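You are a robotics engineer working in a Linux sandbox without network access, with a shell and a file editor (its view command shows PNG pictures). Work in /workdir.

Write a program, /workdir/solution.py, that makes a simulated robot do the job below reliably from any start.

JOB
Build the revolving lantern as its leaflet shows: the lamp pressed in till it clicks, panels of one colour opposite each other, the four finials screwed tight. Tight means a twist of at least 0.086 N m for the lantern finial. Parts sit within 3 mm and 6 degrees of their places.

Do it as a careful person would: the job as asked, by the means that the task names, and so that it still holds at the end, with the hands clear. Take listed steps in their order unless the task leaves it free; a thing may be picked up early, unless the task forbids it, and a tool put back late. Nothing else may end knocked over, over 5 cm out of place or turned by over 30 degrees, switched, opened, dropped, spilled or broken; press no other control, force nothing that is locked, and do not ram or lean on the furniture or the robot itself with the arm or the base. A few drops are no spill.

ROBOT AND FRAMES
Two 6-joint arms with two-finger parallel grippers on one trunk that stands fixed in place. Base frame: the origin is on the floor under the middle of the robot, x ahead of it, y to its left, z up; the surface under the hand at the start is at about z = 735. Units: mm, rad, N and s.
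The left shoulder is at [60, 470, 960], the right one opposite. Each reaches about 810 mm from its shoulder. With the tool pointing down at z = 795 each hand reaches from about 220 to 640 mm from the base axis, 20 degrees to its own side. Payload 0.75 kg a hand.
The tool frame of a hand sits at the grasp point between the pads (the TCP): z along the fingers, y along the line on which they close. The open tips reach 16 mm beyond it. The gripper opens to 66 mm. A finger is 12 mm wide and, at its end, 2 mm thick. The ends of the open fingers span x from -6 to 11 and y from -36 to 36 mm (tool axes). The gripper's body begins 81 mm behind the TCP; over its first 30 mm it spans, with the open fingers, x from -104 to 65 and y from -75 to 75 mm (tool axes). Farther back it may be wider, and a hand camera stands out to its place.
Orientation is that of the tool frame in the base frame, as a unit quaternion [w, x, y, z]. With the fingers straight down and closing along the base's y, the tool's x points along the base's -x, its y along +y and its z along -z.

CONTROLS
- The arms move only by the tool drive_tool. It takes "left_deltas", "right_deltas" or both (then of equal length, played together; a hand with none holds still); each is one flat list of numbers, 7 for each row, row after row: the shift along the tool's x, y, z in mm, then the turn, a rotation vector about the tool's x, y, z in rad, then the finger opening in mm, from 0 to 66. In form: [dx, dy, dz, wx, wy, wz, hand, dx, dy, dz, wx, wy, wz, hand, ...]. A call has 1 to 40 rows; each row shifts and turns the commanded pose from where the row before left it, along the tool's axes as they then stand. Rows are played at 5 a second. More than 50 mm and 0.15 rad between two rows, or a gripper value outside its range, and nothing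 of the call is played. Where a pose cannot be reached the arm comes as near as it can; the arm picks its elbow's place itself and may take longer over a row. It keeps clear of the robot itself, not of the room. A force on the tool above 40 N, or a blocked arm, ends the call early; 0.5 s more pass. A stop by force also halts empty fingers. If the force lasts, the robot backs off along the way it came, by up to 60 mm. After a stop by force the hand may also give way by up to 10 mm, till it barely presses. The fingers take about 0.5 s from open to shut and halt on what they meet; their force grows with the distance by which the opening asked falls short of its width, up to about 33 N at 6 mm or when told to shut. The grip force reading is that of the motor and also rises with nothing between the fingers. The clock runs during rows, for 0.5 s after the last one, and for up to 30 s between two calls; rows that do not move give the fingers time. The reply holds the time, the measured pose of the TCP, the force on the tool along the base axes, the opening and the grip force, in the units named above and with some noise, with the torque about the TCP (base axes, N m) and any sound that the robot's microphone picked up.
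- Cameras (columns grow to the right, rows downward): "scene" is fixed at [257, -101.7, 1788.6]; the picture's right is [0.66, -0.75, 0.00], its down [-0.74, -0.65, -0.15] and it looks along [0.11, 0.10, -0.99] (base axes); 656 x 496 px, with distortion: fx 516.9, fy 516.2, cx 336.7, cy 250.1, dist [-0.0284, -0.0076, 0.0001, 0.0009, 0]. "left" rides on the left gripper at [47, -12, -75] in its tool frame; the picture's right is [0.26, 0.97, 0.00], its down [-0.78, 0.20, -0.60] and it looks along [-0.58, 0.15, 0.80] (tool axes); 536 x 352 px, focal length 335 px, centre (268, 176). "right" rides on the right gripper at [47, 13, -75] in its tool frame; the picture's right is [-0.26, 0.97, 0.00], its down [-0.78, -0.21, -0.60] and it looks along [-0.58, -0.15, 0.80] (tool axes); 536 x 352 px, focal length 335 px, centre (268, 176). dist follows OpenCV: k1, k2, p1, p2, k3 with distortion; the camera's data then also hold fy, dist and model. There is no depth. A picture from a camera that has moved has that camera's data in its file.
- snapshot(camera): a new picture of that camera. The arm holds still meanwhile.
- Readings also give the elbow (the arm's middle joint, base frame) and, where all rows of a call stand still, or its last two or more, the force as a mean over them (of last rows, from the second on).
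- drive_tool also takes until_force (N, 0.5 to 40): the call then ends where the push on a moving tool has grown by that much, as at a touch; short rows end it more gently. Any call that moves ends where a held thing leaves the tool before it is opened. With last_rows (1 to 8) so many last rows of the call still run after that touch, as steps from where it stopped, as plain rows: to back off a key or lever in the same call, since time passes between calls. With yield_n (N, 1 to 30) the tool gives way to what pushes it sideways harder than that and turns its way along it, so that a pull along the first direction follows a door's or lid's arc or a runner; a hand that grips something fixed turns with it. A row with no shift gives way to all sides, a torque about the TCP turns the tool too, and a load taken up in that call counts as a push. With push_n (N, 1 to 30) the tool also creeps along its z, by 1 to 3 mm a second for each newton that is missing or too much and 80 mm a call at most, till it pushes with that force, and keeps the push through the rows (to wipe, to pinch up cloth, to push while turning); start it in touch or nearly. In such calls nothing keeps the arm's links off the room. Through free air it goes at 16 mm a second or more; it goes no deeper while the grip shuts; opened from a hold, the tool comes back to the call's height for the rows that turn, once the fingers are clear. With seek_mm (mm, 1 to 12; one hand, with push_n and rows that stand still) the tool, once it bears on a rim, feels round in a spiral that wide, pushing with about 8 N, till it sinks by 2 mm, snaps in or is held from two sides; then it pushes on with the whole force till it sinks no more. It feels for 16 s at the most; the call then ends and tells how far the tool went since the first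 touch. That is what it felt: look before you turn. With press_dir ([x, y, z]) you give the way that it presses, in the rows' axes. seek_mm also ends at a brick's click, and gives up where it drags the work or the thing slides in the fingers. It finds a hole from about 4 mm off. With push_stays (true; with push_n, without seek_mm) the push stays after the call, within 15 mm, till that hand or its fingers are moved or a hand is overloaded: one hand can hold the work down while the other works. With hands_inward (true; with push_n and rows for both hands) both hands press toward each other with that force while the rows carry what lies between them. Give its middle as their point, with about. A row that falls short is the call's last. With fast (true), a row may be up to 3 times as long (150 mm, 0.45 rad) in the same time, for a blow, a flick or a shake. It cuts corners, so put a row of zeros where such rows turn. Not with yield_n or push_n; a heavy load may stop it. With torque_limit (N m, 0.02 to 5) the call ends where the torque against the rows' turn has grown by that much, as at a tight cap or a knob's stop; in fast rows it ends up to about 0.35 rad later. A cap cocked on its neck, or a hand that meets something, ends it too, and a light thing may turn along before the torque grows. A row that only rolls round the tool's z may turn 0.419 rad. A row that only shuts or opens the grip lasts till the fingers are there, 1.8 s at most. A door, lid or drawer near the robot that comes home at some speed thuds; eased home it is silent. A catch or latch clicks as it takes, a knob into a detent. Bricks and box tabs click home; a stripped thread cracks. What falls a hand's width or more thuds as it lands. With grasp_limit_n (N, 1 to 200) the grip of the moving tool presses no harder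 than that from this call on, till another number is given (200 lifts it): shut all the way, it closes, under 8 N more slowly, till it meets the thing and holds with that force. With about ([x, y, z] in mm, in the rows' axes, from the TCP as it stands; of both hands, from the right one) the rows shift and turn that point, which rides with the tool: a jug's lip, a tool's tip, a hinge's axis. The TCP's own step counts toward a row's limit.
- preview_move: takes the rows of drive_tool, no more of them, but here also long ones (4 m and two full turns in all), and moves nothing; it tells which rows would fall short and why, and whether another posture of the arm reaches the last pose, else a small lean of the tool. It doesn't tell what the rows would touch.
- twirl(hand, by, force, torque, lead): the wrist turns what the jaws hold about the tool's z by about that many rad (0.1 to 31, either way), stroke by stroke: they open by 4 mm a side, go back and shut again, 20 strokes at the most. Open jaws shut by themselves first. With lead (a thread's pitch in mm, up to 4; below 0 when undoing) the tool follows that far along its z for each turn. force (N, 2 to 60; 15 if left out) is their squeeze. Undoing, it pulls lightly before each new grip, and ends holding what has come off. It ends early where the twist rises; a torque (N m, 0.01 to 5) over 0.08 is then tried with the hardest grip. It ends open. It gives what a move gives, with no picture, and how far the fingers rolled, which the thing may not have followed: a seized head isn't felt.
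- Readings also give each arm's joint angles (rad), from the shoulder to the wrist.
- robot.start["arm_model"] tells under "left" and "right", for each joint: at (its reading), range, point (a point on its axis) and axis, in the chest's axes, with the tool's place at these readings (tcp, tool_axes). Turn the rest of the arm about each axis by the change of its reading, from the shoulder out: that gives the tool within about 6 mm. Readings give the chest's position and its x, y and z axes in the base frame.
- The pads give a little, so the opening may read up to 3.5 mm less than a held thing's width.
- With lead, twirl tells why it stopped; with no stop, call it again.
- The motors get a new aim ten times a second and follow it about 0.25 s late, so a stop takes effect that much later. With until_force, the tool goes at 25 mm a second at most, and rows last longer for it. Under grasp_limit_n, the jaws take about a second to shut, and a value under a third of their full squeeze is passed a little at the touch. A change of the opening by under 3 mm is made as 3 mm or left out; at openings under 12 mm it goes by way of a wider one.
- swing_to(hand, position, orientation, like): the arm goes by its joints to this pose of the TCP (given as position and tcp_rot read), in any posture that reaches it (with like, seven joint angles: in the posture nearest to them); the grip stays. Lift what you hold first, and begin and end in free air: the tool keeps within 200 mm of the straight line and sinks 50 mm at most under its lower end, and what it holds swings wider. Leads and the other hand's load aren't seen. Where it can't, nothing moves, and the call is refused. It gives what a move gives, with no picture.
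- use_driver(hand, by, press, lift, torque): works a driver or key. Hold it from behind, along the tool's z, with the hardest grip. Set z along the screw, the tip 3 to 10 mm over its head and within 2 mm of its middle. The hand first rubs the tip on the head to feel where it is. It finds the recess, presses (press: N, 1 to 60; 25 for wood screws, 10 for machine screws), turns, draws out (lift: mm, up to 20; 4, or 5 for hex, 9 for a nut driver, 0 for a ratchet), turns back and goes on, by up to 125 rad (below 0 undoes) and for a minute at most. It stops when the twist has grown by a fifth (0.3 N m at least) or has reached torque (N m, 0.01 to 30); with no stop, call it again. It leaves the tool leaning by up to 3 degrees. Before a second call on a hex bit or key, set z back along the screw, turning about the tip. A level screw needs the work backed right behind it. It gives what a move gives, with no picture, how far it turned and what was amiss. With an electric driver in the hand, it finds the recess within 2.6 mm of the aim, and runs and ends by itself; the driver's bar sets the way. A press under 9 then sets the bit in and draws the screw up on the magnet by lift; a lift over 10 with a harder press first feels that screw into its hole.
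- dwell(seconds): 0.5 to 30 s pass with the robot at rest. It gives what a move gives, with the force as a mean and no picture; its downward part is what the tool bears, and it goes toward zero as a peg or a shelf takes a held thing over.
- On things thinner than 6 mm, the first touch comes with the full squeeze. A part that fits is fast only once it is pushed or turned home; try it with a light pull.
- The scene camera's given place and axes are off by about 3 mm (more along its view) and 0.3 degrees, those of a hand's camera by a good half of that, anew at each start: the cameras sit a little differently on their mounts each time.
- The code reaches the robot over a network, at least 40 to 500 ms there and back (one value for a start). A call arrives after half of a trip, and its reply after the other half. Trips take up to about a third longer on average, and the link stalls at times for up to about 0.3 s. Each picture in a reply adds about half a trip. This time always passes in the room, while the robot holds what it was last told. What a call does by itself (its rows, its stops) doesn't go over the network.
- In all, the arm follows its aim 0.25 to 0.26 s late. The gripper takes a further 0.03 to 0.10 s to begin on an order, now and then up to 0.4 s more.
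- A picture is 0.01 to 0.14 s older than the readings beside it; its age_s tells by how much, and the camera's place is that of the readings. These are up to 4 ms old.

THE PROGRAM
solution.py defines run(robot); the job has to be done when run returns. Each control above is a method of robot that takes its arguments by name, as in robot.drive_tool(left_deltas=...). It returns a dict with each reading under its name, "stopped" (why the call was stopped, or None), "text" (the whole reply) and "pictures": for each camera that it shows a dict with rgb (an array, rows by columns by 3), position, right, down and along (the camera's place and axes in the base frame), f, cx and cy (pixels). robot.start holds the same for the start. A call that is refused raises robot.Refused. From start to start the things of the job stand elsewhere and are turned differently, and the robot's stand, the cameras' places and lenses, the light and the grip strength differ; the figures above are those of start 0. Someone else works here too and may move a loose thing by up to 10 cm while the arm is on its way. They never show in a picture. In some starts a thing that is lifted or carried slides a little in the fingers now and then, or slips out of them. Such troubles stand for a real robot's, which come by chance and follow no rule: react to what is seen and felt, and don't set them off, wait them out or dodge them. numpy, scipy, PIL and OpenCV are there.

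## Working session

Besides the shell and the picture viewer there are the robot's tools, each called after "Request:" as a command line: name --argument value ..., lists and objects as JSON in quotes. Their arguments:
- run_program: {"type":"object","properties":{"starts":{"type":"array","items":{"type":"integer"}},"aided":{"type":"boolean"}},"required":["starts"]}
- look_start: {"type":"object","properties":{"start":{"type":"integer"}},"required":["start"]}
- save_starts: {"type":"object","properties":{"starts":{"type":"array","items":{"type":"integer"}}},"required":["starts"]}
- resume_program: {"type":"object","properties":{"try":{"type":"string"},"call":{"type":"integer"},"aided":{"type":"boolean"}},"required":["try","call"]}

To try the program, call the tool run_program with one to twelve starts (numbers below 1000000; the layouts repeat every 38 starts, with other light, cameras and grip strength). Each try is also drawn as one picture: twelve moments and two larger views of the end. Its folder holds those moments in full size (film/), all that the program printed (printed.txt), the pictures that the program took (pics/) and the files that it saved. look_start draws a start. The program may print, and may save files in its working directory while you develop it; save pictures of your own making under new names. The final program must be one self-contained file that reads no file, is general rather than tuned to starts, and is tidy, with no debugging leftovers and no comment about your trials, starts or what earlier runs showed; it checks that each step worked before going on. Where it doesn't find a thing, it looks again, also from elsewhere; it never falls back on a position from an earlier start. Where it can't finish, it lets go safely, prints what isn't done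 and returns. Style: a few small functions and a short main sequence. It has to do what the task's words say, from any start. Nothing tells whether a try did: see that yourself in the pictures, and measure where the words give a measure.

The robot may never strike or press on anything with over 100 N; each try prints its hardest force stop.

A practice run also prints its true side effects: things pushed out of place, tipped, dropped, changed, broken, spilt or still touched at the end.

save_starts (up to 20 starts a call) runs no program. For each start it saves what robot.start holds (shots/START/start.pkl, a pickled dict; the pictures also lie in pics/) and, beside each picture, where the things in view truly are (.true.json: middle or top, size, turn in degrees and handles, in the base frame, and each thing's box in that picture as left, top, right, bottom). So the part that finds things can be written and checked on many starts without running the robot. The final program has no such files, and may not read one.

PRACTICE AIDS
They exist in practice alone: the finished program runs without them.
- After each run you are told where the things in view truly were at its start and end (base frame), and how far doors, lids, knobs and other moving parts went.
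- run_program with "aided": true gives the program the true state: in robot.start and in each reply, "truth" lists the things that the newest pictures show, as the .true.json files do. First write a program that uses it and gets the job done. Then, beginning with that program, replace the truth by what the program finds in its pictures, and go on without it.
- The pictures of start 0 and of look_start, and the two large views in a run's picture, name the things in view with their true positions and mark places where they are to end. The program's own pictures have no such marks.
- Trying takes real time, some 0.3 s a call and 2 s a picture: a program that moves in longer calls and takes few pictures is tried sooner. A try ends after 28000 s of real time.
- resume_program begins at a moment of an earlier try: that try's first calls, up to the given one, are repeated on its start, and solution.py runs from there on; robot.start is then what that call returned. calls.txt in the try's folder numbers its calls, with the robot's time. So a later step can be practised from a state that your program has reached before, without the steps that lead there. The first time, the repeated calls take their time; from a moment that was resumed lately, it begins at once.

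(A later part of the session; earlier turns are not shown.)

```bash
cd /workdir; cat src/a_geom.py src/b_shape.py src/c_kin.py src/d_parts.py
```

```text
import contextlib
import functools
import itertools
import math
from dataclasses import dataclass

import cv2
import numpy as np
from scipy.optimize import least_squares
from scipy.spatial import ConvexHull
from scipy.spatial.transform import Rotation

UP = np.array([0.0, 0.0, 1.0])


# ---------------------------------------------------------------- poses (4 x 4, mm)

def unit(v):
    v = np.asarray(v, float)
    return v / (np.linalg.norm(v, axis=-1, keepdims=True) + 1e-12)


def pose(position=(0, 0, 0), rotation=np.eye(3)):
    T = np.eye(4)
    T[:3, :3], T[:3, 3] = rotation, position
    return T


def shift(x=0.0, y=0.0, z=0.0):
    return pose((x, y, z))


def turn(axis, degrees):
    i = "xyz".index(axis)
    j, k = (i + 1) % 3, (i + 2) % 3
    T = np.eye(4)
    T[j, j] = T[k, k] = np.cos(np.radians(degrees))
    T[k, j] = np.sin(np.radians(degrees))
    T[j, k] = -T[k, j]
    return T


def inv(T):
    return pose(-T[:3, :3].T @ T[:3, 3], T[:3, :3].T)


def apply(T, points):
    return np.asarray(points, float) @ T[:3, :3].T + T[:3, 3]


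def nudged(T, step):
    """T shifted by step[:3] and turned about its own origin by step[3:], along the outer axes."""
    return pose(T[:3, 3] + step[:3], cv2.Rodrigues(np.array(step[3:], float))[0] @ T[:3, :3])


def gap(A, B):
    """The step that nudges A to B."""
    return np.r_[B[:3, 3] - A[:3, 3], Rotation.from_matrix(B[:3, :3] @ A[:3, :3].T).as_rotvec()]


def heading(v):
    return np.degrees(np.arctan2(v[1], v[0]))


def wrap(degrees, period=360.0):
    return (degrees + period / 2) % period - period / 2


def angle(a, b):
    return np.degrees(np.arccos(np.clip(unit(a) @ unit(b), -1, 1)))


# ---------------------------------------------------------------- shapes

def box(x, y, z):
    """Corners of a box; each side is a (from, to) pair or a half width."""
    return np.array(list(itertools.product(*[s if np.ndim(s) else (-s, s) for s in (x, y, z)])), float)


def circle(r, z, n=24):
    a = np.arange(n) * 2 * np.pi / n
    return np.c_[r * np.cos(a), r * np.sin(a), np.full(n, float(z))]


def lathe(*profile, n=24):
    return np.vstack([circle(r, z, n) for r, z in profile])


def square(half, z):
    return box(half, half, (z, z))[[0, 2, 6, 4]]


def moved(T, point_sets):
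    return [apply(T, p) for p in point_sets]


def fourfold(*point_sets):
    return [p for a in (0, 90, 180, 270) for p in moved(turn("z", a), point_sets)]


class Shape:
    """Convex solids and closed lines drawn on them, with sample points on all their edges."""

    def __init__(self, solids, lines=(), spacing=2.0):
        hulls = [ConvexHull(s) for s in solids]
        faces = [np.unique(h.equations.round(5), axis=0) for h in hulls]
        self.solids = [s[h.vertices] for s, h in zip(solids, hulls)]
        self.corners, self.lines = np.vstack(self.solids), list(lines)
        self.middle = (self.corners.min(0) + self.corners.max(0)) / 2
        self.radius = np.linalg.norm(self.corners - self.middle, axis=1).max()
        self.planes = np.vstack(faces)
        self.first = np.cumsum([0] + [len(f) for f in faces[:-1]])
        edges = [e for h in hulls for e in self.hull_edges(h)]
        edges += [(a, b, UP, UP) for line in lines for a, b in zip(line, np.roll(line, 1, 0))]
        rows = []
        for a, b, n1, n2 in edges:
            n, along = max(1, round(np.linalg.norm(b - a) / spacing)), unit(b - a)
            rows += [(a + (b - a) * (i + 0.5) / n, along, n1, n2) for i in range(n)]
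        points, along, n1, n2 = np.array(rows).transpose(1, 0, 2)
        bend = (n1 * n2).sum(1)
        filled = sum(self.depth(points + 0.1 * d) < 0 for d in (n1 - n2, n2 - n1, n1 + n2))
        keep = (bend > 0.5) | (filled % 2 == 0)
        self.points, self.along, self.n1, self.n2 = points[keep], along[keep], n1[keep], n2[keep]
        self.smooth = ((bend > 0.75) & (bend < 0.99999))[keep]
        self.sparse = self.points[np.unique((self.points / 5).round(), axis=0, return_index=True)[1]]

    @staticmethod
    def hull_edges(hull):
        for i, (corners, others) in enumerate(zip(hull.simplices, hull.neighbors)):
            for k, j in enumerate(others):
                n1, n2 = hull.equations[i, :3], hull.equations[j, :3]
                if i < j and n1 @ n2 < 0.9999:
                    yield (*hull.points[np.delete(corners, k)], n1, n2)

    def depth(self, points):
        """About how far each point lies outside the shape; below 0 inside it."""
        d = self.planes[:, :3] @ points.T + self.planes[:, 3:]
        return np.min([faces.max(0) for faces in np.split(d, self.first[1:])], axis=0)

    def hides(self, points, eye):
        """Which of the points the shape hides from the eye."""
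        outside = points @ self.planes[:, :3].T + self.planes[:, 3] + 0.05
        rate = (eye - points) @ self.planes[:, :3].T + 1e-9
        at = -outside / rate
        enter = np.maximum.reduceat(np.where(rate < 0, at, 0), self.first, axis=1)
        leave = np.minimum.reduceat(np.where(rate > 0, at, 1), self.first, axis=1)
        return (np.maximum(enter, 0) < np.minimum(leave, 1)).any(1)

    def outline(self, eye):
        """Indices of the edge samples that show from the eye."""
        ray = eye - self.points
        grazed = (ray * self.n1).sum(1) * (ray * self.n2).sum(1) < 0
        index = np.flatnonzero(~self.smooth | grazed)
        return index[~self.hides(self.points[index], eye)]


def clearance(shape, at, others, enough=30.0):
    """Least distance, up to `enough`, from a shape at a pose to other (shape, pose) pairs."""
    least = enough
    for other, there in others:
        T = inv(there) @ at
        if np.linalg.norm(apply(T, shape.middle) - other.middle) < shape.radius + other.radius + enough:
            for a, b, move in ((shape, other, T), (other, shape, inv(T))):
                points = apply(move, a.sparse)
                near = (points > b.corners.min(0) - enough) & (points < b.corners.max(0) + enough)
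                if near.all(1).any():
                    least = min(least, b.depth(points[near.all(1)]).min())
    return least


# ---------------------------------------------------------------- the arms' geometry

SHOULDER = {"left": np.array([60.0, 470.0, 960.0]), "right": np.array([60.0, -470.0, 960.0])}
UPPER_ARM, FOREARM, HAND = np.array([60.0, 0.0, 300.0]), 300.0, 199.7
LOWEST = np.array([-1.5, -0.9, 0.45, -2.6, 0.13, -3.0])
HIGHEST = np.array([1.5, 1.2, 2.7, 2.6, 2.05, 3.0])
JOINT_AXES = (2, 1, 1, 2, 1, 2)


def links(side, q):
    """The frames of the six joints, then that of the tool."""
    steps = [SHOULDER[side], (0, 0, 0), UPPER_ARM, (0, 0, FOREARM), (0, 0, 0), (0, 0, 0)]
    frames, T = [], np.eye(4)
    for step, axis, a in zip(steps, JOINT_AXES, np.degrees(q)):
        T = T @ pose(step) @ turn("xyz"[axis], a)
        frames.append(T)
    return frames + [T @ shift(z=HAND)]


def tool_at(side, q):
    return links(side, q)[-1]


def joints_for(side, T):
    """Joint angles for a tool pose; out of reach, those of the outstretched arm."""
    w = T[:3, 3] - HAND * T[:3, 2] - SHOULDER[side]
    upper, lean, far = np.linalg.norm(UPPER_ARM), math.atan2(UPPER_ARM[0], UPPER_ARM[2]), np.linalg.norm(w)
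    bend = math.acos(min(1, (far ** 2 - upper ** 2 - FOREARM ** 2) / (2 * upper * FOREARM)))
    waist, elbow = math.atan2(w[1], w[0]), bend + lean
    shoulder = math.atan2(math.hypot(w[0], w[1]), w[2]) - math.asin(FOREARM * math.sin(bend) / far) - lean
    R = (turn("z", math.degrees(waist)) @ turn("y", math.degrees(shoulder + elbow)))[:3, :3].T @ T[:3, :3]
    return np.array([waist, shoulder, elbow, math.atan2(R[1, 2], R[0, 2]),
                     math.acos(min(1, R[2, 2])), math.atan2(R[2, 1], -R[2, 0])])


def lag(side, q, direction):
    """How far a command must lead the joints, against weight and friction, to bring them to q."""
    frames, load = links(side, q), np.zeros(6)
    for link, point, newtons in ((1, (20, 0, 200), 7.8), (2, (0, 0, 190), 7.4), (5, (-8, 0, 80), 8.3)):
        for j in range(link + 1):
            lever = (apply(frames[link], point) - frames[j][:3, 3]) / 1000
            load[j] += frames[j][:3, JOINT_AXES[j]] @ (-lever[1] * newtons, lever[0] * newtons, 0)
    sag = load * (0, 0.175, 0.095, 0.6, 0.4, 0) + (0, 0, 0, 0, 0.12, 0)
    friction = np.abs(load) * (0, 0.098, 0.11, 0, 0, 0) + (0.28, 0, 0, 0.12, 0.1, 0.28)
    return np.radians(friction * direction - sag)


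def pointing(point, bearing, tilt=0.0, roll=0.0):
    """A tool pose: fingers down and the camera facing `bearing`, then tilted that way and rolled."""
    return pose(point) @ turn("z", bearing) @ turn("x", roll) @ turn("y", 180 - tilt)


def fingers(opening, tip=box(6.3, (0, 2.2), (16, 16)), root=box(27, (0, 25), (-46, -81))):
    finger = np.vstack([tip, root]) + (0, opening / 2, 0)
    return [finger, finger * (1, -1, 1)]


@functools.cache
def finger_shape(opening):
    """The fingers as their own camera sees them."""
    return Shape(fingers(opening, box((-3, 8), (0.5, 2.7), (17, 17)), box(20, (7, 28), (-46, -81))), spacing=50)


@functools.cache
def gripper_shape(side, opening):
    camera = box((20, 66), 11, (-97, -70)) + (0, MOUNT[side][1, 3], 0)
    return Shape(fingers(opening) + [camera, box(24, 75, (-101, -80)), box((-25, 37), 35, (-140, -98)),
                                     box((-104, -25), 24, (-145, -107)), box(40, 40, (-235, -140))], spacing=4)


FOREARM_SHAPE = Shape([box(32, 36, (-20, FOREARM))], spacing=10)
PLATFORM = Shape([box((-300, 186), 620, (-100, 0))], spacing=12), shift(z=842)


def nominal_mount(sign):
    right, along = unit([0.2557 * sign, 0.9668, 0]), unit([-0.5768, 0.1524 * sign, 0.8025])
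    return pose((47.2, -12.4 * sign, -75.8), Rotation.from_matrix(np.c_[right, np.cross(along, right), along]).as_matrix())


MOUNT = {"left": nominal_mount(1), "right": nominal_mount(-1)}


# ---------------------------------------------------------------- the kit

TABLE_Z, BOARD_Z = 735.0, 744.0
BOARD = box((-74, 546), (-369, 180), (-9, 0))
POST_HOLDERS = [shift(0, 50 * k, 20) @ turn("z", -90) for k in range(4)]
PANEL_HOLDERS = [shift(102.5 + 48 * k, 90.2, 0) @ turn("z", 90) for k in range(4)]
LEAFLET = np.array([(x, y, z) for y in (-315, 125) for x, z in ((340, 0), (546, 0), (546, 260), (480, 260))], float)
CORNER = shift(50, 50)
TABLE = Shape([box((200, 1000), 900, (-60, 0))], spacing=500), shift(z=TABLE_Z)


def lying(height, step, lean=90):
    return [shift(z=height) @ turn("z", a) @ turn("y", lean) for a in range(0, 360, step)]


def standing(*yaws):
    return [turn("z", a) for a in yaws]


def rib(x, y):
    """The corner of a post that stands beside its grooves, which flare at the top."""
    return np.vstack([box((2.99 if x > y else g, 8), (2.99 if y > x else g, 8), z) * (x, y, 1)
                      for g, z in ((2.1, (0, 101)), (3.5, (105, 105)))])


@dataclass(eq=False)
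class Kind:
    """A sort of part: its shape, its colour marks and the poses in which it rests on a top."""
    name: str
    shape: Shape
    marks: dict
    rests: list
    layer: str = "light"
    heart: tuple = (0, 0, 0)
    width: float = 0.0
    squeeze: float = 200.0


BASE = Kind("base",
            Shape([box(65, 65, (2.3, 10)), box(57, 57, (0, 12.5)), lathe((19.2, 12.5), (19.2, 20.2), n=32)]
                  + fourfold(apply(CORNER, box(9.8, 9.8, (12.5, 31))), box((43, 57), 40.2, (12.5, 31))),
                  [circle(14.3, 20.2, 32)] + fourfold(apply(CORNER, square(4.7, 31)))),
            {"brown": np.vstack([circle(50, 31, 4), circle(33, 12.5, 8), circle(4, 12.5, 4)]),
             "gold": circle(16.7, 20.2, 12)},
            standing(*range(0, 90, 4)), heart=(0, 0, 22), width=14)
ROOF = Kind("roof",
            Shape(fourfold(box((35, 65), (35, 65), (0, 8)), box((40, 65), 35, (0, 8)))
                  + [box(40, 5, (0, 8)), box(5, 40, (0, 8)), lathe((12.5, 8), (7.5, 15)),
                     lathe((7.5, 15), (7.5, 20)), lathe((10, 20), (12, 22), (12, 30), (10, 32))],
                  fourfold(apply(CORNER, circle(3.3, 8, 12)))),
            {"brown": np.vstack([circle(52, 8, 12), square(58, 8)]), "gold": lathe((5, 30), (5, 15), n=4)},
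            standing(*range(0, 90, 4)), heart=(0, 0, 25), width=24)
DRUM = Kind("drum",
            Shape([lathe((27, 0), (27, 62), n=48), lathe((6, 61), (6, 68))], [circle(2.7, 68, 16)]),
            {"bright": lathe((12, 62), (20, 62), n=12), "gold": circle(4.4, 68, 4)},
            standing(0), heart=(0, 0, 48), width=54, squeeze=6)
LAMP = Kind("lamp",
            Shape([lathe((13, 0), (14, 1), (14, 36), (13, 37)), lathe((7, 37), (9, 47), (2.7, 60.5), n=16),
                   lathe((1.35, 60.5), (1.35, 93), (0.3, 97), n=12), lathe((4.7, 83.5), (4.7, 86.5), n=16)],
                  spacing=1.5),
            {"white": lathe((7, 7), (7, 18), (7, 30), n=4), "gold": lathe((2, 45), (2, 52), n=4)},
            standing(0) + lying(14, 8), heart=(0, 0, 22), width=28)
FINIAL = Kind("finial",
              Shape([lathe((9.3, 0), (9.3, 14.6), (6.1, 19.4), (3, 22), (0.3, 25), n=20)], spacing=1),
              {"gold": lathe((6, 3), (6, 12), (2, 19), n=6)},
              standing(0) + lying(9, 15) + lying(16.3, 30, 128), "gold", heart=(0, 0, 9), width=18.2)
POST = Kind("post",
            Shape([box((-8, 3), (-8, 3), (0, 105)), rib(1, -1), rib(-1, 1), rib(1, 1),
                   box(4.4, 4.4, (-18, 0)), lathe((2.5, 105), (2.5, 120), (1.5, 121), n=16)], spacing=1.5),
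            {"brown": lathe((3, 10), (3, 50), (3, 95), n=4), "gold": lathe((0.5, 111), (0.5, 117), n=3)},
            lying(8, 6), heart=(0, 0, 52), width=16)
PANEL = Kind("panel",
             Shape([box(46.5, 1.5, (0, 103))]),
             {"vivid": np.vstack([box(x, (0, 0), (15, 88))[[0, 1, 4, 5]] for x in (10, 32)])},
             [T @ turn("z", 90) for T in lying(1.5, 6)[:30]], heart=(0, 0, 51.5), width=3)
HOLDERS = [box(16, (50 * k - 16, 50 * k + 16), (0, 20)) for k in range(4)]
HOLDERS += [apply(T, box(55, 6.5, (0, 17.5))) for T in PANEL_HOLDERS]
RACKED = [(POST, T) for T in POST_HOLDERS[::-1]] + [(PANEL, T) for T in PANEL_HOLDERS]
BENCH = Kind("work board", Shape([BOARD, LEAFLET] + HOLDERS, spacing=5), {}, [])
TOWER = Shape([box(65, 65, (0, 170))], spacing=5)
RACKS = Kind("racks",
             Shape([BOARD] + HOLDERS + [apply(T, box(8, 8, (0, 105))) for T in POST_HOLDERS]
                   + [apply(T, PANEL.shape.corners) for T in PANEL_HOLDERS], spacing=5),
             {"brown": np.vstack([apply(T, POST.marks["brown"]) for T in POST_HOLDERS]),
              "vivid": np.vstack([apply(T, PANEL.marks["vivid"]) for T in PANEL_HOLDERS]),
              "wood": np.array([(x, y, 0) for x in (-66, 150, 300) for y in (-361, -200, 172)], float)},
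             standing(*np.arange(-8, 8.1, 1)))


@dataclass(eq=False)
class Thing:
    kind: Kind
    pose: np.ndarray
    seat: np.ndarray = None
    red: bool = False

    @property
    def body(self):
        return self.kind.shape, self.pose

    @property
    def heart(self):
        return apply(self.pose, self.kind.heart)

    @property
    def solids(self):
        return moved(self.pose, self.kind.shape.solids)

    @property
    def upright(self):
        return angle(self.pose[:3, 2], UP) < 25
```

```bash
cd /workdir; cat src/e_view.py src/f_arm.py
```

```text
# ---------------------------------------------------------------- pictures

def ramp(x, low, high):
    return np.clip((x - low) / (high - low), 0, 1)


def camera_of(picture):
    axes = np.c_[picture["right"], picture["down"], picture["along"]]
    return pose(picture["position"], Rotation.from_matrix(axes).as_matrix())


class View:
    """A picture, prepared for finding edges and colours, with the place of its camera."""

    def __init__(self, picture, camera, hand=()):
        self.camera, self.hand = camera, list(hand)
        self.lens = np.array([[picture["f"], 0, picture["cx"] - 0.5],
                              [0, picture.get("fy", picture["f"]), picture["cy"] - 0.5], [0, 0, 1]])
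        rgb = cv2.undistort(picture["rgb"], self.lens, np.array(picture.get("dist", [0.0] * 5))).astype(np.float32)
        red, green, blue = np.log(cv2.GaussianBlur(rgb, (0, 0), 0.8) + 6).transpose(2, 0, 1)
        gold = ramp(green - blue, 0.5, 0.9)
        white = ramp(red - blue, 0.45, 0.3) * ramp(green, 4.2, 4.5)
        self.colours = {"gold": gold, "white": white, "bright": np.maximum(gold, white),
                        "brown": ramp(red - green, 0.28, 0.4) * (1 - gold),
                        "vivid": np.maximum(gold, ramp(red - green, 0.7, 0.9)),
                        "wood": ramp(red - green, 0.4, 0.3) * ramp(green - blue, 0.15, 0.25) * (1 - gold)}
        self.layers = {"light": cv2.GaussianBlur(np.sqrt(rgb * 255), (0, 0), 0.6),
                       "gold": np.dstack([60 * ramp(green - blue, 0.35, 0.95)] * 3)}
        grey = (red < 4.45) & (np.abs(red - blue) < 0.36) & (red - green < 0.22)
        grey = cv2.morphologyEx(grey.astype(np.uint8), cv2.MORPH_OPEN, np.ones((7, 7)))
        self.blind = cv2.dilate(grey, np.ones((7, 7))) > 0
        self.size = self.blind.shape[::-1]
        self.edge_maps = {}

    def project(self, points):
        p = apply(inv(self.camera), points) @ self.lens.T
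        return p[:, :2] / np.maximum(p[:, 2:], 1)

    def covered(self, solids, border=3):
        """The pixels that convex solids take up."""
        mask = np.zeros(self.blind.shape, np.uint8)
        for solid in solids:
            if apply(inv(self.camera), solid)[:, 2].min() > 1:
                hull = cv2.convexHull(self.project(solid).round().clip(-30000, 30000).astype(np.int32))
                cv2.fillConvexPoly(mask, hull, 1)
        return cv2.dilate(mask, np.ones((2 * border + 1,) * 2)) > 0

    def sees(self, points):
        uv = self.project(points).round().astype(int)
        inside = (uv > 2).all(1) & (uv < np.array(self.size) - 3).all(1)
        in_hand = np.linalg.norm(points - self.camera[:3, 3], axis=1) < 112
        inside[inside] = in_hand[inside] | ~self.blind[uv[inside, 1], uv[inside, 0]]
        return inside

    def normals(self, points, along):
        t = unit(self.project(points + 0.1 * along) - self.project(points))
        return np.c_[-t[:, 1], t[:, 0]]

    def edges(self, layer):
        """For each of twelve directions, a map of where the picture changes along it."""
        if layer not in self.edge_maps:
            gx, gy = (cv2.Sobel(self.layers[layer], -1, *d) / 8 for d in ((1, 0), (0, 1)))
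            slopes = [np.linalg.norm(gx * math.cos(a) + gy * math.sin(a), axis=2)
                      for a in np.arange(12) * np.pi / 12]
            self.edge_maps[layer] = [cv2.GaussianBlur(ramp(slopes[k] - slopes[k - 6], 1, 9), (0, 0), 1.2)
                                     for k in range(12)]
        return self.edge_maps[layer]

    def slopes(self, layer, uv, normals, steps):
        """How fast the picture changes across each edge, at half-pixel steps along its normal."""
        profile, steps = 0, np.r_[steps[0] - 0.5, steps, steps[-1] + 0.5]
        for aside in (-1, 0, 1):
            at = uv[:, None] + aside * normals[:, None, ::-1] * (1, -1) + steps[:, None] * normals[:, None]
            profile += cv2.remap(self.layers[layer], at.astype(np.float32), None, cv2.INTER_LINEAR,
                                 borderMode=cv2.BORDER_REPLICATE) / 3
        return np.linalg.norm(profile[:, 2:] - profile[:, :-2], axis=2)

    def match(self, layer, uv, normals, reach):
        """How far along its normal each pixel lies from a clear edge, and how clear that is."""
        steps = np.arange(-reach - 0.5, reach + 0.51, 0.5)
        slope = self.slopes(layer, uv, normals, steps)
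        before, here, after = slope[:, :-2], slope[:, 1:-1], slope[:, 2:]
        nearness = np.exp(-0.5 * (steps[1:-1] / (0.6 * reach)) ** 2)
        merit = ((here >= after) & (here > before)) * np.minimum(here, 25) * nearness
        best = np.arange(len(uv)), merit.argmax(1)
        vertex = 0.25 * (before - after)[best] / np.minimum((before - 2 * here + after)[best], -1e-6)
        weight = ramp(here[best], 3, 13) * (merit[best] > 0)
        return np.where(weight > 0, steps[1:-1][best[1]] + vertex, 0), weight

    def trace(self, thing, index):
        """Pixels and normals of a thing's edge samples, the samples, and how their pixels move with them."""
        shape = thing.kind.shape
        points = apply(thing.pose, shape.points[index])
        normals = self.normals(points, shape.along[index] @ thing.pose[:3, :3].T)
        p = apply(inv(self.camera), points)
        gradients = np.c_[normals, -(normals * p[:, :2]).sum(1) / p[:, 2]] * self.lens[0, 0] / p[:, 2:]
        return self.project(points), normals, points, gradients @ self.camera[:3, :3].T


def search(view, kind, rests, centre, span, known=()):
    """Slide the kind in each of its rests over a level area, leaving out what the known solids cover.

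    Gives (score, pose) pairs, best first.
    """
    pitch = np.linalg.norm(centre - view.camera[:3, 3]) / view.lens[0, 0]
    half = (np.ones(2) * span / pitch).astype(int)
    size = tuple(2 * half + 1)
    hidden = view.blind | view.covered(known)
    maps = {name: np.where(hidden, 0.25, m).astype(np.float32)
            for name, m in [*enumerate(view.edges(kind.layer)), *view.colours.items()]}
    to_pixels = view.lens @ inv(view.camera)[:3]

    def mean(names, points):
        total = np.zeros(size[::-1], np.float32)
        for name, point in zip(names, points):
            H = to_pixels @ np.array([[pitch, 0, 0, 0], [0, pitch, 0, 0], [*point - pitch * np.r_[half, 0], 1]]).T
            total += cv2.warpPerspective(maps[name], H, size, flags=cv2.WARP_INVERSE_MAP, borderValue=0.25)
        return total / len(points)

    scores, rests = [], [shift(*-apply(rest, kind.heart)[:2]) @ rest for rest in rests]
    for rest in rests:
        T = pose(centre) @ rest
        index = kind.shape.outline(apply(inv(T), view.camera[:3, 3]))
        index = index[np.linspace(0, len(index) - 1, 60 + int(kind.shape.radius)).astype(int)]
        points = apply(T, kind.shape.points[index])
        normals = view.normals(points, kind.shape.along[index] @ T[:3, :3].T)
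        score = mean(np.round(heading(normals.T) / 15).astype(int) % 12, points)
        for colour, marks in kind.marks.items():
            score *= mean([colour] * len(marks), apply(T, marks)) ** (1 / len(kind.marks))
        scores.append(np.sqrt(score))
    best, which = np.max(scores, 0), np.argmax(scores, 0)
    peaks = np.argwhere(best == cv2.dilate(best, np.ones((5, 5))))
    peaks = sorted(map(tuple, peaks), key=lambda p: -best[p])[:40]
    return [(best[p], pose(centre + pitch * np.r_[p[::-1] - half, 0]) @ rests[which[p]]) for p in peaks]


def leverage(frame, points, gradients):
    """How much the pixels move as the points shift along, and turn about, the frame's axes."""
    gradients = gradients @ frame[:3, :3]
    return np.c_[gradients, np.cross(apply(inv(frame), points), gradients)]


def stepped(T, frame, step):
    return frame @ nudged(np.eye(4), step) @ inv(frame) @ T


def rough_fit(view, thing, frame, slack, around):
    """Move the thing, within its slack along the frame's axes, to where most of its edges meet the view's."""
    index = showing(view, thing, around)
    if len(index) < 20:
        return
    uv, normals, points, gradients = view.trace(thing, index[np.linspace(0, len(index) - 1, 140).astype(int)])
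    slack = np.r_[slack[:3], np.radians(slack[3:])]
    moves = 2 * leverage(frame, points, gradients) * slack
    edges = ramp(view.slopes(thing.kind.layer, uv, normals, np.arange(-60, 60.1, 0.5)), 2, 11)
    random, best = np.random.default_rng(0), np.zeros((1, 6))
    for spread, blur in ((1, 5), (0.5, 4), (0.3, 3), (0.2, 2), (0.12, 1.5), (0.06, 1)):
        x = np.vstack([best, best[random.integers(len(best), size=3000)] + spread * random.normal(size=(3000, 6))])
        near = cv2.GaussianBlur(edges, (0, 0), blur, sigmaY=0.01) - cv2.blur(edges, (31, 1)) / 2
        score = near[np.arange(len(uv)), (x @ moves.T + 120.5).astype(int).clip(0, 240)].mean(1)
        best = x[np.argsort(0.006 * (x ** 2).sum(1) - score)[:60]]
    thing.pose = stepped(thing.pose, frame, best[0] * slack)


def refine(views, free, around=(), reaches=(4, 3, 3, 2, 2, 1.5, 1.5)):
    """Fit poses to the edges in the views; the cameras of all views but the first may be off a little.

    `free` lists (thing, frame, slack): how far (mm, degrees) the thing may be off along the frame's axes.
    Gives for each thing the share of its edges that were found, and the weight matrix of the fit.
    """
    things = [thing for thing, _, _ in free]
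    starts = [thing.pose for thing in things] + [view.camera for view in views[1:]]
    frames = [frame for _, frame, _ in free] + [view.camera for view in views[1:]]
    slack = np.array([s for _, _, s in free] + [(1.5, 1.5, 1.5, 0.4, 0.4, 0.4)] * (len(views) - 1), float)
    slack[:, 3:] = np.radians(slack[:, 3:])

    def others(thing):
        return [other.body for other in things if other is not thing] + [*around]

    for thing, frame, its_slack in free:
        rough_fit(max(views, key=lambda view: len(showing(view, thing, others(thing)))), thing, frame, its_slack, others(thing))
    x = np.zeros(slack.shape)
    x[:len(things)] = [gap(np.eye(4), inv(frame) @ thing.pose @ inv(T) @ frame) for thing, T, frame in zip(things, starts, frames)]
    prior, x, shown = 1 / slack.ravel() ** 2, x.ravel(), {}
    for round_, reach in enumerate(reaches):
        normal, pull, found = np.diag(prior), -prior * x, np.zeros((len(things), 2))
        for (v, view), (t, thing) in itertools.product(enumerate(views), enumerate(things)):
            if round_ % 4 == 0:
                shown[v, t] = showing(view, thing, others(thing))
            if not len(shown[v, t]):
                continue
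            uv, normals, points, gradients = view.trace(thing, shown[v, t])
            miss, weight = view.match(thing.kind.layer, uv, normals, reach)
            found[t] += (weight * (np.abs(miss) < 1)).sum(), len(uv)
            weight = weight / (1 + (miss / (0.4 * reach)) ** 2) / (1 + len(uv) / 150)
            J = np.zeros((len(uv), len(slack), 6))
            J[:, t] = leverage(frames[t], points, gradients)
            if v:
                J[:, len(things) + v - 1] = -leverage(frames[len(things) + v - 1], points, gradients)
            J = J.reshape(len(uv), -1)
            normal += J.T @ (J * weight[:, None])
            pull += J.T @ (weight * miss)
        x += np.linalg.solve(normal, pull)
        poses = [stepped(*args) for args in zip(starts, frames, x.reshape(-1, 6))]
        for thing, T in zip(things, poses):
            thing.pose = T
        for view, T in zip(views[1:], poses[len(things):]):
            view.camera = T
    return found[:, 0] / (found[:, 1] + 5), normal


def best_fit(view, thing, frame, slack, around=(), drops=(0,)):
    """The best of the fits that begin with the thing lowered by one of the drops: its share of edges, its pose."""
    fits = []
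    for drop in drops:
        trial = Thing(thing.kind, shift(z=-drop) @ thing.pose)
        found, _ = refine([view], [(trial, frame, slack)], around)
        fits.append((found[0] - 0.005 * abs(drop), trial.pose))
    return max(fits, key=lambda fit: fit[0])


def showing(view, thing, others):
    """Indices of the thing's edge samples that the view shows."""
    eye, shape = view.camera[:3, 3], thing.kind.shape
    index = shape.outline(apply(inv(thing.pose), eye))
    index = index[view.sees(apply(thing.pose, shape.points[index]))]
    for other, at in view.hand + others:
        if len(index):
            index = index[~other.hides(apply(inv(at) @ thing.pose, shape.points[index]), apply(inv(at), eye))]
    return index


# ---------------------------------------------------------------- one arm

IN_HAND = (2, 1, 2, 1, 3, 1)


class Trouble(Exception):
    """A step went wrong and may be tried again."""


class NoWay(Trouble):
    """No way was found to do a step as things stand."""


class Arm:
    """Drives one arm in true coordinates, making up for its joints' offsets, sag and friction."""

    def __init__(self, robot, side):
        self.robot, self.side = robot, side
        self.offsets, self.mount = np.zeros(6), MOUNT[side]
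        self.opening, self.held, self.grip, self.sounds = 66.0, None, None, []
        self.take_in(robot.start)
        self.anchor()

    @property
    def joints(self):
        return self.read + self.offsets

    @property
    def pose(self):
        return tool_at(self.side, self.joints)

    def solve(self, T, spare=0.0):
        """The true joint angles for a tool pose, or None if the arm can't take it."""
        q = joints_for(self.side, T)
        return q if np.all((q - self.offsets > LOWEST + spare) & (q - self.offsets < HIGHEST - spare)) else None

    def bodies(self, q=None, opening=None):
        frames = links(self.side, self.joints if q is None else q)
        bodies = [(gripper_shape(self.side, round(opening or self.opening)), frames[6]), (FOREARM_SHAPE, frames[2])]
        return bodies + ([(self.held.kind.shape, frames[6] @ self.grip)] if self.held else [])

    def take_in(self, reply):
        w, x, y, z = reply[self.side + "_tcp_rot"]
        self.set_reading(pose(reply[self.side + "_position"], Rotation.from_quat([x, y, z, w]).as_matrix()))
        self.reply, self.width = reply, reply[self.side + "_grip_width"]
        self.sounds.append(reply.get("heard") or "")

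    def set_reading(self, T):
        self.read = joints_for(self.side, T)
        if self.held:
            self.held.pose = self.pose @ self.grip

    def anchor(self):
        """Take the command to lie where it would hold the arm at its reading."""
        self.aim = self.read + lag(self.side, self.read, 0)

    def hold(self, thing):
        self.held, self.grip = thing, inv(self.pose) @ thing.pose

    def view(self):
        picture = self.robot.snapshot(camera=self.side)["pictures"][self.side]
        self.set_reading(camera_of(picture) @ inv(MOUNT[self.side]))
        view = View(picture, self.pose @ self.mount, [(finger_shape(round(self.width)), self.pose)])
        view.blind |= view.covered(moved(self.pose, fingers(self.width, root=box(27, (4, 32), (-46, -50)))), 2)
        return view

    def check_grip(self, view, slack=IN_HAND, around=()):
        """Measure how the held thing sits, for it may have slid in the fingers."""
        found, T = best_fit(view, self.held, self.pose, slack, around, (0, 4, 8, 13, -4))
        NOTE("grip", self.held.kind.name, round(found, 2), gap(np.eye(4), inv(self.pose) @ T @ inv(self.grip)), gap(self.held.pose, T)[:3].round(1))
        if found > 0.3:
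            self.held.pose = T
            self.hold(self.held)
        return found > 0.3

    def play(self, rows, **options):
        for first in range(0, len(rows), 40):
            deltas = [float(v) for row in rows[first:first + 40] for v in (*row, self.opening)]
            self.take_in(self.robot.drive_tool(**{self.side + "_deltas": deltas}, **options))
            if self.held and self.width < 0.3:
                thing, self.held = self.held, None
                thing.pose = pose(UP * (BOARD_Z - thing.heart[2])) @ thing.pose
                self.anchor()
                raise Trouble(f"the {thing.kind.name} slipped from the {self.side} hand")
            if self.reply["stopped"] or "out of reach" in self.reply["text"]:
                self.anchor()
                return False
        return True

    def follow(self, path, trust=0.4, rest=0):
        """Go through the joint angles, one to a row. `trust` is how much of the miss is taken as lasting."""
        trail, rows, before = [self.joints] * 3 + list(path), [], tool_at(self.side, self.aim)
        for earlier, q in zip(trail, trail[3:]):
            direction = np.clip((q - earlier) / 0.003, -1, 1)
            self.aim = q - self.offsets + lag(self.side, q, direction)
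            after = tool_at(self.side, self.aim)
            rows += rows_between(before, after)
            before = after
        if not self.play(rows + [np.zeros(6)] * rest):
            raise Trouble(f"the {self.side} arm was stopped: {self.reply['stopped'] or 'out of reach'}")
        self.aim += trust * (self.joints - path[-1])

    def line(self, T, step=25.0, **options):
        """Straight to a pose, `step` mm to a row."""
        start = self.pose
        move = gap(start, T)
        n = math.ceil(max(np.linalg.norm(move[:3]) / step, np.linalg.norm(move[3:]) / 0.1, 1))
        self.follow([joints_for(self.side, nudged(start, move * (i + 1) / n)) for i in range(n)], **options)

    def settle(self, T, within=0.8, tries=4, point=(0, 0, 0)):
        """Correct the pose till a point of the tool is near where T has it."""
        for _ in range(tries):
            if np.linalg.norm(apply(self.pose, point) - apply(T, point)) < within:
                return
            self.line(T)

    def roll(self, by):
        n = math.ceil(abs(by) / 0.4)
        self.aim[5] += by
        if not self.play([(0, 0, 0, 0, 0, by / n)] * n):
            raise Trouble(f"the {self.side} wrist was stopped: {self.reply['stopped']}")

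    @property
    def twist(self):
        """The torque that the last joint works against, friction included."""
        return -self.pose[:3, 2] @ self.reply[self.side + "_moment"]

    def set_opening(self, opening, **options):
        self.opening = float(opening)
        self.play([np.zeros(6)] * 2, **options)


def rows_between(before, after):
    """Rows that take the commanded pose from one pose to another."""
    move = gap(before, after)
    n = math.ceil(max(np.linalg.norm(move[:3]) / 49, np.linalg.norm(move[3:]) / 0.148, 1))
    poses = [nudged(before, move * i / n) for i in range(n + 1)]
    return [gap(np.eye(4), inv(a) @ b) for a, b in zip(poses, poses[1:])]


def joint_path(side, stations):
    """Joint angles through the stations, about a row apart."""
    path = []
    for a, b in zip(stations, stations[1:]):
        move = gap(tool_at(side, a), tool_at(side, b))
        n = math.ceil(max(np.linalg.norm(move[:3]) / 36, np.linalg.norm(move[3:]) / 0.125, *np.abs(b - a) / 0.135))
        path += [a + (b - a) * (i + 1) / n for i in range(n)]
    return path or stations[-1:]
```

```bash
cd /workdir; cat src/g_world.py src/h_survey.py
```

```text
# ---------------------------------------------------------------- the work place: what is where, and ways through it

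PARKED = {"left": pointing((270, 560, 1010), 25), "right": pointing((270, -560, 1010), -25)}
SIGHT = unit([0, -0.14, 1])
SWEEP = [(350, -300), (350, -80), (550, -80), (550, -300), (380, 120), (400, 320), (560, 100), (420, -520)]


class Workshop:
    def __init__(self, robot):
        self.robot = robot
        self.arms = self.left, self.right = Arm(robot, "left"), Arm(robot, "right")
        self.things, self.bench, self.newest, self.scene_shift = [], None, None, np.zeros(3)

    def other(self, arm):
        return self.right if arm is self.left else self.left

    def resting(self, *but):
        return [t for t in self.things if t not in (*but, self.left.held, self.right.held)]

    @property
    def base(self):
        return next(t for t in self.things if t.kind is BASE)

    def loose(self, *kinds):
        """The things of these kinds that are not yet part of the lantern; one that is in a hand comes first."""
        things = [t for t in self.things if t.kind in kinds and t.seat is None]
        return sorted(things, key=lambda t: t not in (self.left.held, self.right.held))

    def mounted(self):
        return [t for t in self.things if t.seat is not None]

    def mount(self, thing, seat):
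        thing.seat, thing.pose, self.newest = seat, self.base.pose @ seat, thing

    def move_lantern(self, T):
        for thing in self.mounted():
            thing.pose = T @ thing.seat

    def top_at(self, points):
        """Height of the board or the table under points."""
        p = apply(inv(self.bench.pose), points)[..., :2]
        return np.where(((p > BOARD.min(0)[:2]) & (p < BOARD.max(0)[:2])).all(-1), BOARD_Z, TABLE_Z)

    def obstacles(self, *but):
        return [TABLE, self.bench.body, PLATFORM] + [t.body for t in self.resting(*but)]

    # -- moving

    def room(self, arm, q, obstacles, opening=None):
        return min(clearance(shape, at, obstacles) for shape, at in arm.bodies(q, opening))

    def raised(self, arm, q, height):
        """The posture q with the tool lifted to a height, and drawn in as far as that needs."""
        T = tool_at(arm.side, q)
        inward = unit((SHOULDER[arm.side] - T[:3, 3]) * (1, 1, 0))
        options = (arm.solve(pose(UP * (height - T[2, 3]) + inward * d) @ T) for d in range(0, 200, 15))
        return q if height <= T[2, 3] else next((o for o in options if o is not None), q)

    def route(self, arm, goal, obstacles):
        start = arm.joints
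        ends = [(tool_at(arm.side, q)[:3, 3], self.room(arm, q, obstacles)) for q in (start, goal)]

        def clear(q, margin):
            here = tool_at(arm.side, q)[:3, 3]
            need = min(margin, *(room - 2 + margin / 160 * np.linalg.norm(here - end) for end, room in ends))
            return self.room(arm, q, obstacles) > need

        def stepped_out(q):
            options = [arm.solve(pose(step) @ tool_at(arm.side, q)) for step in circle(25, 20, 8)]
            return max([q] + [o for o in options if o is not None], key=lambda o: self.room(arm, o, obstacles))

        for margin, detour in ((16, False), (12, True), (6, False), (6, True)):
            first, last = map(stepped_out, (start, goal)) if detour else (start, goal)
            for height in (0, 830, 870, 910, 950, 1000, 1050, 1110):
                stations = [start, first, self.raised(arm, first, height), self.raised(arm, last, height), last, goal]
                path = joint_path(arm.side, stations)
                if all(clear(q, margin) for a, b in zip([start] + path, path) for q in ((a + b) / 2, b)):
                    return path
        return None

    def travel(self, arm, T, opening=None, rest=0):
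        """Take the tool to a pose by a free way; the other arm makes room if it has to."""
        goal, other = arm.solve(T, -0.02), self.other(arm)
        if goal is None:
            raise Trouble(f"the {arm.side} arm can't reach {T[:3, 3].round()}")
        if opening is not None:
            arm.opening = opening
        path = None
        if other.held or self.room(arm, goal, other.bodies()) > 25:
            path = self.route(arm, goal, self.obstacles() + other.bodies())
        if path is None and T is not PARKED[arm.side]:
            self.park(other)
            path = self.route(arm, goal, self.obstacles() + other.bodies())
        if path is None:
            raise Trouble(f"no free way for the {arm.side} arm")
        arm.follow(path, rest=rest)

    def park(self, *arms):
        for arm in arms:
            if np.linalg.norm(gap(arm.pose, PARKED[arm.side])[:3]) > 40:
                self.travel(arm, PARKED[arm.side])

    # -- looking

    def scene_view(self, picture=None):
        picture = picture or self.robot.snapshot(camera="scene")["pictures"]["scene"]
        return View(picture, pose(self.scene_shift) @ camera_of(picture))

    def viewpoints(self, arm, point, distance, tilts=(-20, 0, 20, 40)):
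        """The arm's postures in which its camera looks at a point between the open fingers."""
        for bearing, tilt in itertools.product(range(0, 360, 15), tilts):
            T = pointing(point, bearing, tilt) @ pose(-apply(arm.mount, SIGHT * distance))
            if arm.solve(T, 0.03) is not None:
                yield arm.solve(T)

    def look_at(self, point, distance, arms=None, near=None, but=None):
        """A picture of a point, from a free and unhindered viewpoint close to the arm's posture or to `near`."""
        obstacles, options = self.obstacles(), []
        aims = np.array(point) + np.vstack([circle(12, 8, 5), [0, 0, 4]])
        for arm, further in itertools.product(arms or self.arms, (0, 60, 130)):
            for q in self.viewpoints(arm, point, distance + further):
                away = np.abs(q - (arm.joints if near is None else near)) @ (1, 1, 1, 0.6, 0.6, 0.4)
                eye = (tool_at(arm.side, q) @ arm.mount)[:3, 3]
                options.append((away + further / 50 + angle(eye - point, UP) / 30, arm, q, eye))
        for allowed in (0, 3, 6):
            for _, arm, q, eye in sorted(options, key=lambda o: o[0]):
                hidden = sum(shape.hides(apply(inv(at), aims), apply(inv(at), eye)) for shape, at in self.obstacles(but))
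                if np.count_nonzero(hidden) <= allowed and self.room(arm, q, obstacles, 66) > 20:
                    self.travel(arm, tool_at(arm.side, q), None if arm.held else 66.0, rest=1)
                    return arm.view()
        raise Trouble(f"no view of {np.round(point)}")

    def known(self, *but):
        """The solids that hide what stands on the board."""
        return moved(self.bench.pose, [LEAFLET] + HOLDERS) + [s for t in self.resting(*but) for s in t.solids]

    def candidates(self, view, thing, centre, span):
        """Poses at which the view shows something like the thing, best first."""
        level = np.r_[centre[:2], self.top_at(centre)]
        for score, T in search(view, thing.kind, thing.kind.rests, level, span, self.known(thing)):
            heart = apply(T, thing.kind.heart)
            ray = heart - view.camera[:3, 3]
            if score > 0.45:
                yield pose(ray / ray[2] * (self.top_at(heart) - level[2])) @ T

    def spot(self, view, thing, span=30):
        """Measure the thing's pose, if the view shows it near where it is thought to be."""
        guess = next(self.candidates(view, thing, thing.heart, span), None)
        if guess is None:
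            return False
        trial = Thing(thing.kind, guess)
        uneven = np.ptp(self.top_at(apply(guess, thing.kind.shape.corners))) > 0
        slack = (6, 6, 5, 8, 8, 10) if uneven else (6, 6, 1, 1, 1, 10)
        found, T = best_fit(view, trial, pose(trial.heart), slack, [t.body for t in self.resting(thing)])
        if found > 0.3:
            thing.pose = T
        return found > 0.3

    def confirm(self, view, thing, enough=0.35):
        """Improve the thing's pose, if the view shows it there."""
        found, T = best_fit(view, thing, pose(thing.heart), (3, 3, 1, 1, 1, 2), self.obstacles(thing)[1:])
        if found > enough:
            thing.pose = T
        return found > enough

    def inspect(self, thing, arms=None, near=None):
        view = self.look_at(thing.heart, 120 + 1.5 * thing.kind.shape.radius, arms, near, thing)
        return self.spot(view, thing) or self.confirm(view, thing, 0.6)

    def wide_views(self, *places):
        """Views of the whole work place with the area that each serves; first those of the given places."""
        for place in places:
            yield self.look_at(place, 400), place, 150
        self.park(*self.arms)
        yield self.scene_view(), np.array([480, -60, BOARD_Z]), (260, 540)
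        for x, y in SWEEP:
            place = np.array([x, y, BOARD_Z])
            yield self.look_at(place, 400), place, 160

    def locate(self, thing, arms=None, near=None):
        """Look closely at the thing; if it isn't there, hunt for it."""
        if self.inspect(thing, arms, near):
            return
        last = thing.pose
        for view, centre, span in self.wide_views(np.r_[thing.heart[:2], BOARD_Z]):
            for thing.pose in list(self.candidates(view, thing, centre, span))[:1]:
                if self.inspect(thing):
                    return
        thing.pose = last
        raise Trouble(f"the {thing.kind.name} wasn't found")


# ---------------------------------------------------------------- getting to know the place

def find_bench_and_base(shop):
    """Find the racks and the base with the scene camera."""
    for arm in shop.arms:
        arm.follow(joint_path(arm.side, [arm.joints, arm.solve(PARKED[arm.side])]))
    views = [shop.scene_view(), shop.scene_view(shop.robot.start["pictures"]["scene"])]
    hits = [(*search(v, RACKS, RACKS.rests, np.array([370, 40, BOARD_Z]), (110, 130))[0], v) for v in views]
    score, T, view = max(hits, key=lambda hit: hit[0])
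    racks = Thing(RACKS, T)
    refine([view], [(racks, pose(racks.heart), (9, 9, 0.3, 0.1, 0.1, 3))], reaches=(3, 2, 2, 1.5))
    shop.bench = Thing(BENCH, racks.pose)
    shop.things = [Thing(kind, racks.pose @ T) for kind, T in RACKED]
    hits = [search(v, BASE, BASE.rests, np.array([500, -60, BOARD_Z]), (220, 340), shop.known())[0] for v in views]
    shop.things.append(Thing(BASE, max(hits, key=lambda hit: hit[0])[1]))
    return shop.things[-1], views


def varied_viewpoints(shop, arm, point, count):
    """Postures that look at a point and differ as much as they can."""
    obstacles = shop.obstacles()
    options = [q for d in (230, 340) for q in shop.viewpoints(arm, point, d, (-25, 0, 25))]
    options = [q for q in options if abs(q[3]) < 1.2 and tool_at(arm.side, q)[2, 3] > 870
               and shop.room(arm, q, obstacles, 66) >= 30]
    chosen = [min(options, key=lambda q: np.abs(q[3::2]).sum())]
    while len(chosen) < count:
        chosen.append(max(options, key=lambda q: min(np.linalg.norm((q - c) * (1, 1, 1, 1, 1, 0.5)) for c in chosen)))
    return sorted(chosen, key=lambda q: q[5])


def sight_base(arm, base):
    """One measurement for the calibration, or None."""
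    view = arm.view()
    rests = [turn("z", heading(base.pose[:3, 0]) + a) for a in range(-12, 13, 3)]
    seen = Thing(BASE, search(view, BASE, rests, base.pose[:3, 3], 70)[0][1])
    found, weights = refine([view], [(seen, pose(seen.pose[:3, 3]), (30, 30, 30, 8, 8, 8))],
                            reaches=(9, 8, 7, 6, 5, 4, 4, 3, 3, 2, 2, 1.5, 1.5, 1.5))
    spread = np.linalg.inv(weights) + np.diag([0.2] * 3 + [0.002] * 3) ** 2
    whiten = np.linalg.cholesky(np.linalg.inv(spread)).T
    return (arm, arm.read, inv(view.camera) @ seen.pose, view.camera, whiten) if found[0] > 0.4 else None


def fit_arms(shop, sightings, rough):
    """Set the joints' offsets and the cameras' mounts that explain the sightings. Gives the base's pose and the misses."""
    spread = np.r_[10, 10, 0.5, np.radians([0.1, 0.1, 2]),
                   np.tile(np.r_[np.radians([1.5, 1, 1, 3, 3, 3]), 2, 2, 2, np.radians([0.2] * 3)], 2)]

    def misses(x):
        x = x * spread
        for arm, values in zip(shop.arms, x[6:].reshape(2, 12)):
            arm.offsets, arm.mount = values[:6], nudged(MOUNT[arm.side], values[6:])
        return np.array([whiten @ gap(camera @ seen, camera @ inv(tool_at(arm.side, read + arm.offsets) @ arm.mount)
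                                      @ nudged(rough, x[:6])) for arm, read, seen, camera, whiten in sightings])

    x = least_squares(lambda x: np.r_[misses(x).ravel(), x], np.zeros(30), loss="soft_l1", f_scale=2.5).x
    return nudged(rough, x[:6] * spread[:6]), np.linalg.norm(misses(x), axis=1)


def calibrate(shop, base):
    """Learn from views of the base where the hands truly are. Gives whether the views agreed."""
    rough, sightings = base.pose, []
    for arm in shop.arms:
        for q in varied_viewpoints(shop, arm, base.heart, 6):
            shop.travel(arm, tool_at(arm.side, q), rest=1)
            sightings += filter(None, [sight_base(arm, base)])
            if sightings:
                base.pose, misses = fit_arms(shop, sightings, rough)
        shop.park(arm)
    good = [sum(s[0] is arm and miss < 7 for s, miss in zip(sightings, misses)) for arm in shop.arms] if sightings else [0]
    if min(good) < 5:
        return False
    shop.scene_shift += base.pose[:3, 3] - rough[:3, 3]
    for thing in shop.resting(base) + [shop.bench]:
        thing.pose = pose(base.pose[:3, 3] - rough[:3, 3]) @ thing.pose
    return True


def find_loose_parts(shop):
    wanted = [ROOF, DRUM, LAMP] + [FINIAL] * 4
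    for view, centre, span in shop.wide_views():
        for kind in dict.fromkeys(wanted):
            for T in list(shop.candidates(view, Thing(kind, None), centre, span)):
                thing = Thing(kind, T)
                if kind in wanted and clearance(*thing.body, [t.body for t in shop.things]) > -1 \
                        and all(np.linalg.norm(t.heart - thing.heart) > 22 for t in shop.things):
                    shop.things.append(thing)
                    wanted.remove(kind)
        if not wanted:
            return
    raise Trouble("not found: " + ", ".join(kind.name for kind in wanted))


def sight_racks(shop):
    """Measure the racks with the left hand's camera."""
    racks = Thing(RACKS, shop.bench.pose)
    view = shop.look_at(apply(racks.pose, (110, 80, 50)), 400, [shop.left])
    racks.pose = search(view, RACKS, RACKS.rests, racks.heart, 25)[0][1]
    refine([view], [(racks, pose(racks.heart), (4, 4, 1, 0.2, 0.2, 1))])
    shop.bench.pose = racks.pose
    for thing, (_, holder) in zip(shop.things, RACKED):
        thing.pose = racks.pose @ holder
    for panel in sorted(shop.loose(PANEL), key=lambda panel: yellowness(shop, view, panel))[:2]:
        panel.red = True


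def yellowness(shop, view, panel):
    """The share of yellow in what the view shows of a panel's faces."""
    face = [(x, 0, z) for x in range(-36, 37, 6) for z in range(20, 95, 6)]
    points, eye = apply(panel.pose, face), view.camera[:3, 3]
    points = points[view.sees(points)]
    for shape, at in shop.obstacles(panel):
        points = points[~shape.hides(apply(inv(at), points), apply(inv(at), eye))]
    if len(points) < 12:
        raise Trouble("a panel's colour doesn't show")
    columns, rows = view.project(points).round().astype(int).T
    NOTE("yellow", len(points), view.colours["gold"][rows, columns].mean())
    return view.colours["gold"][rows, columns].mean()
```

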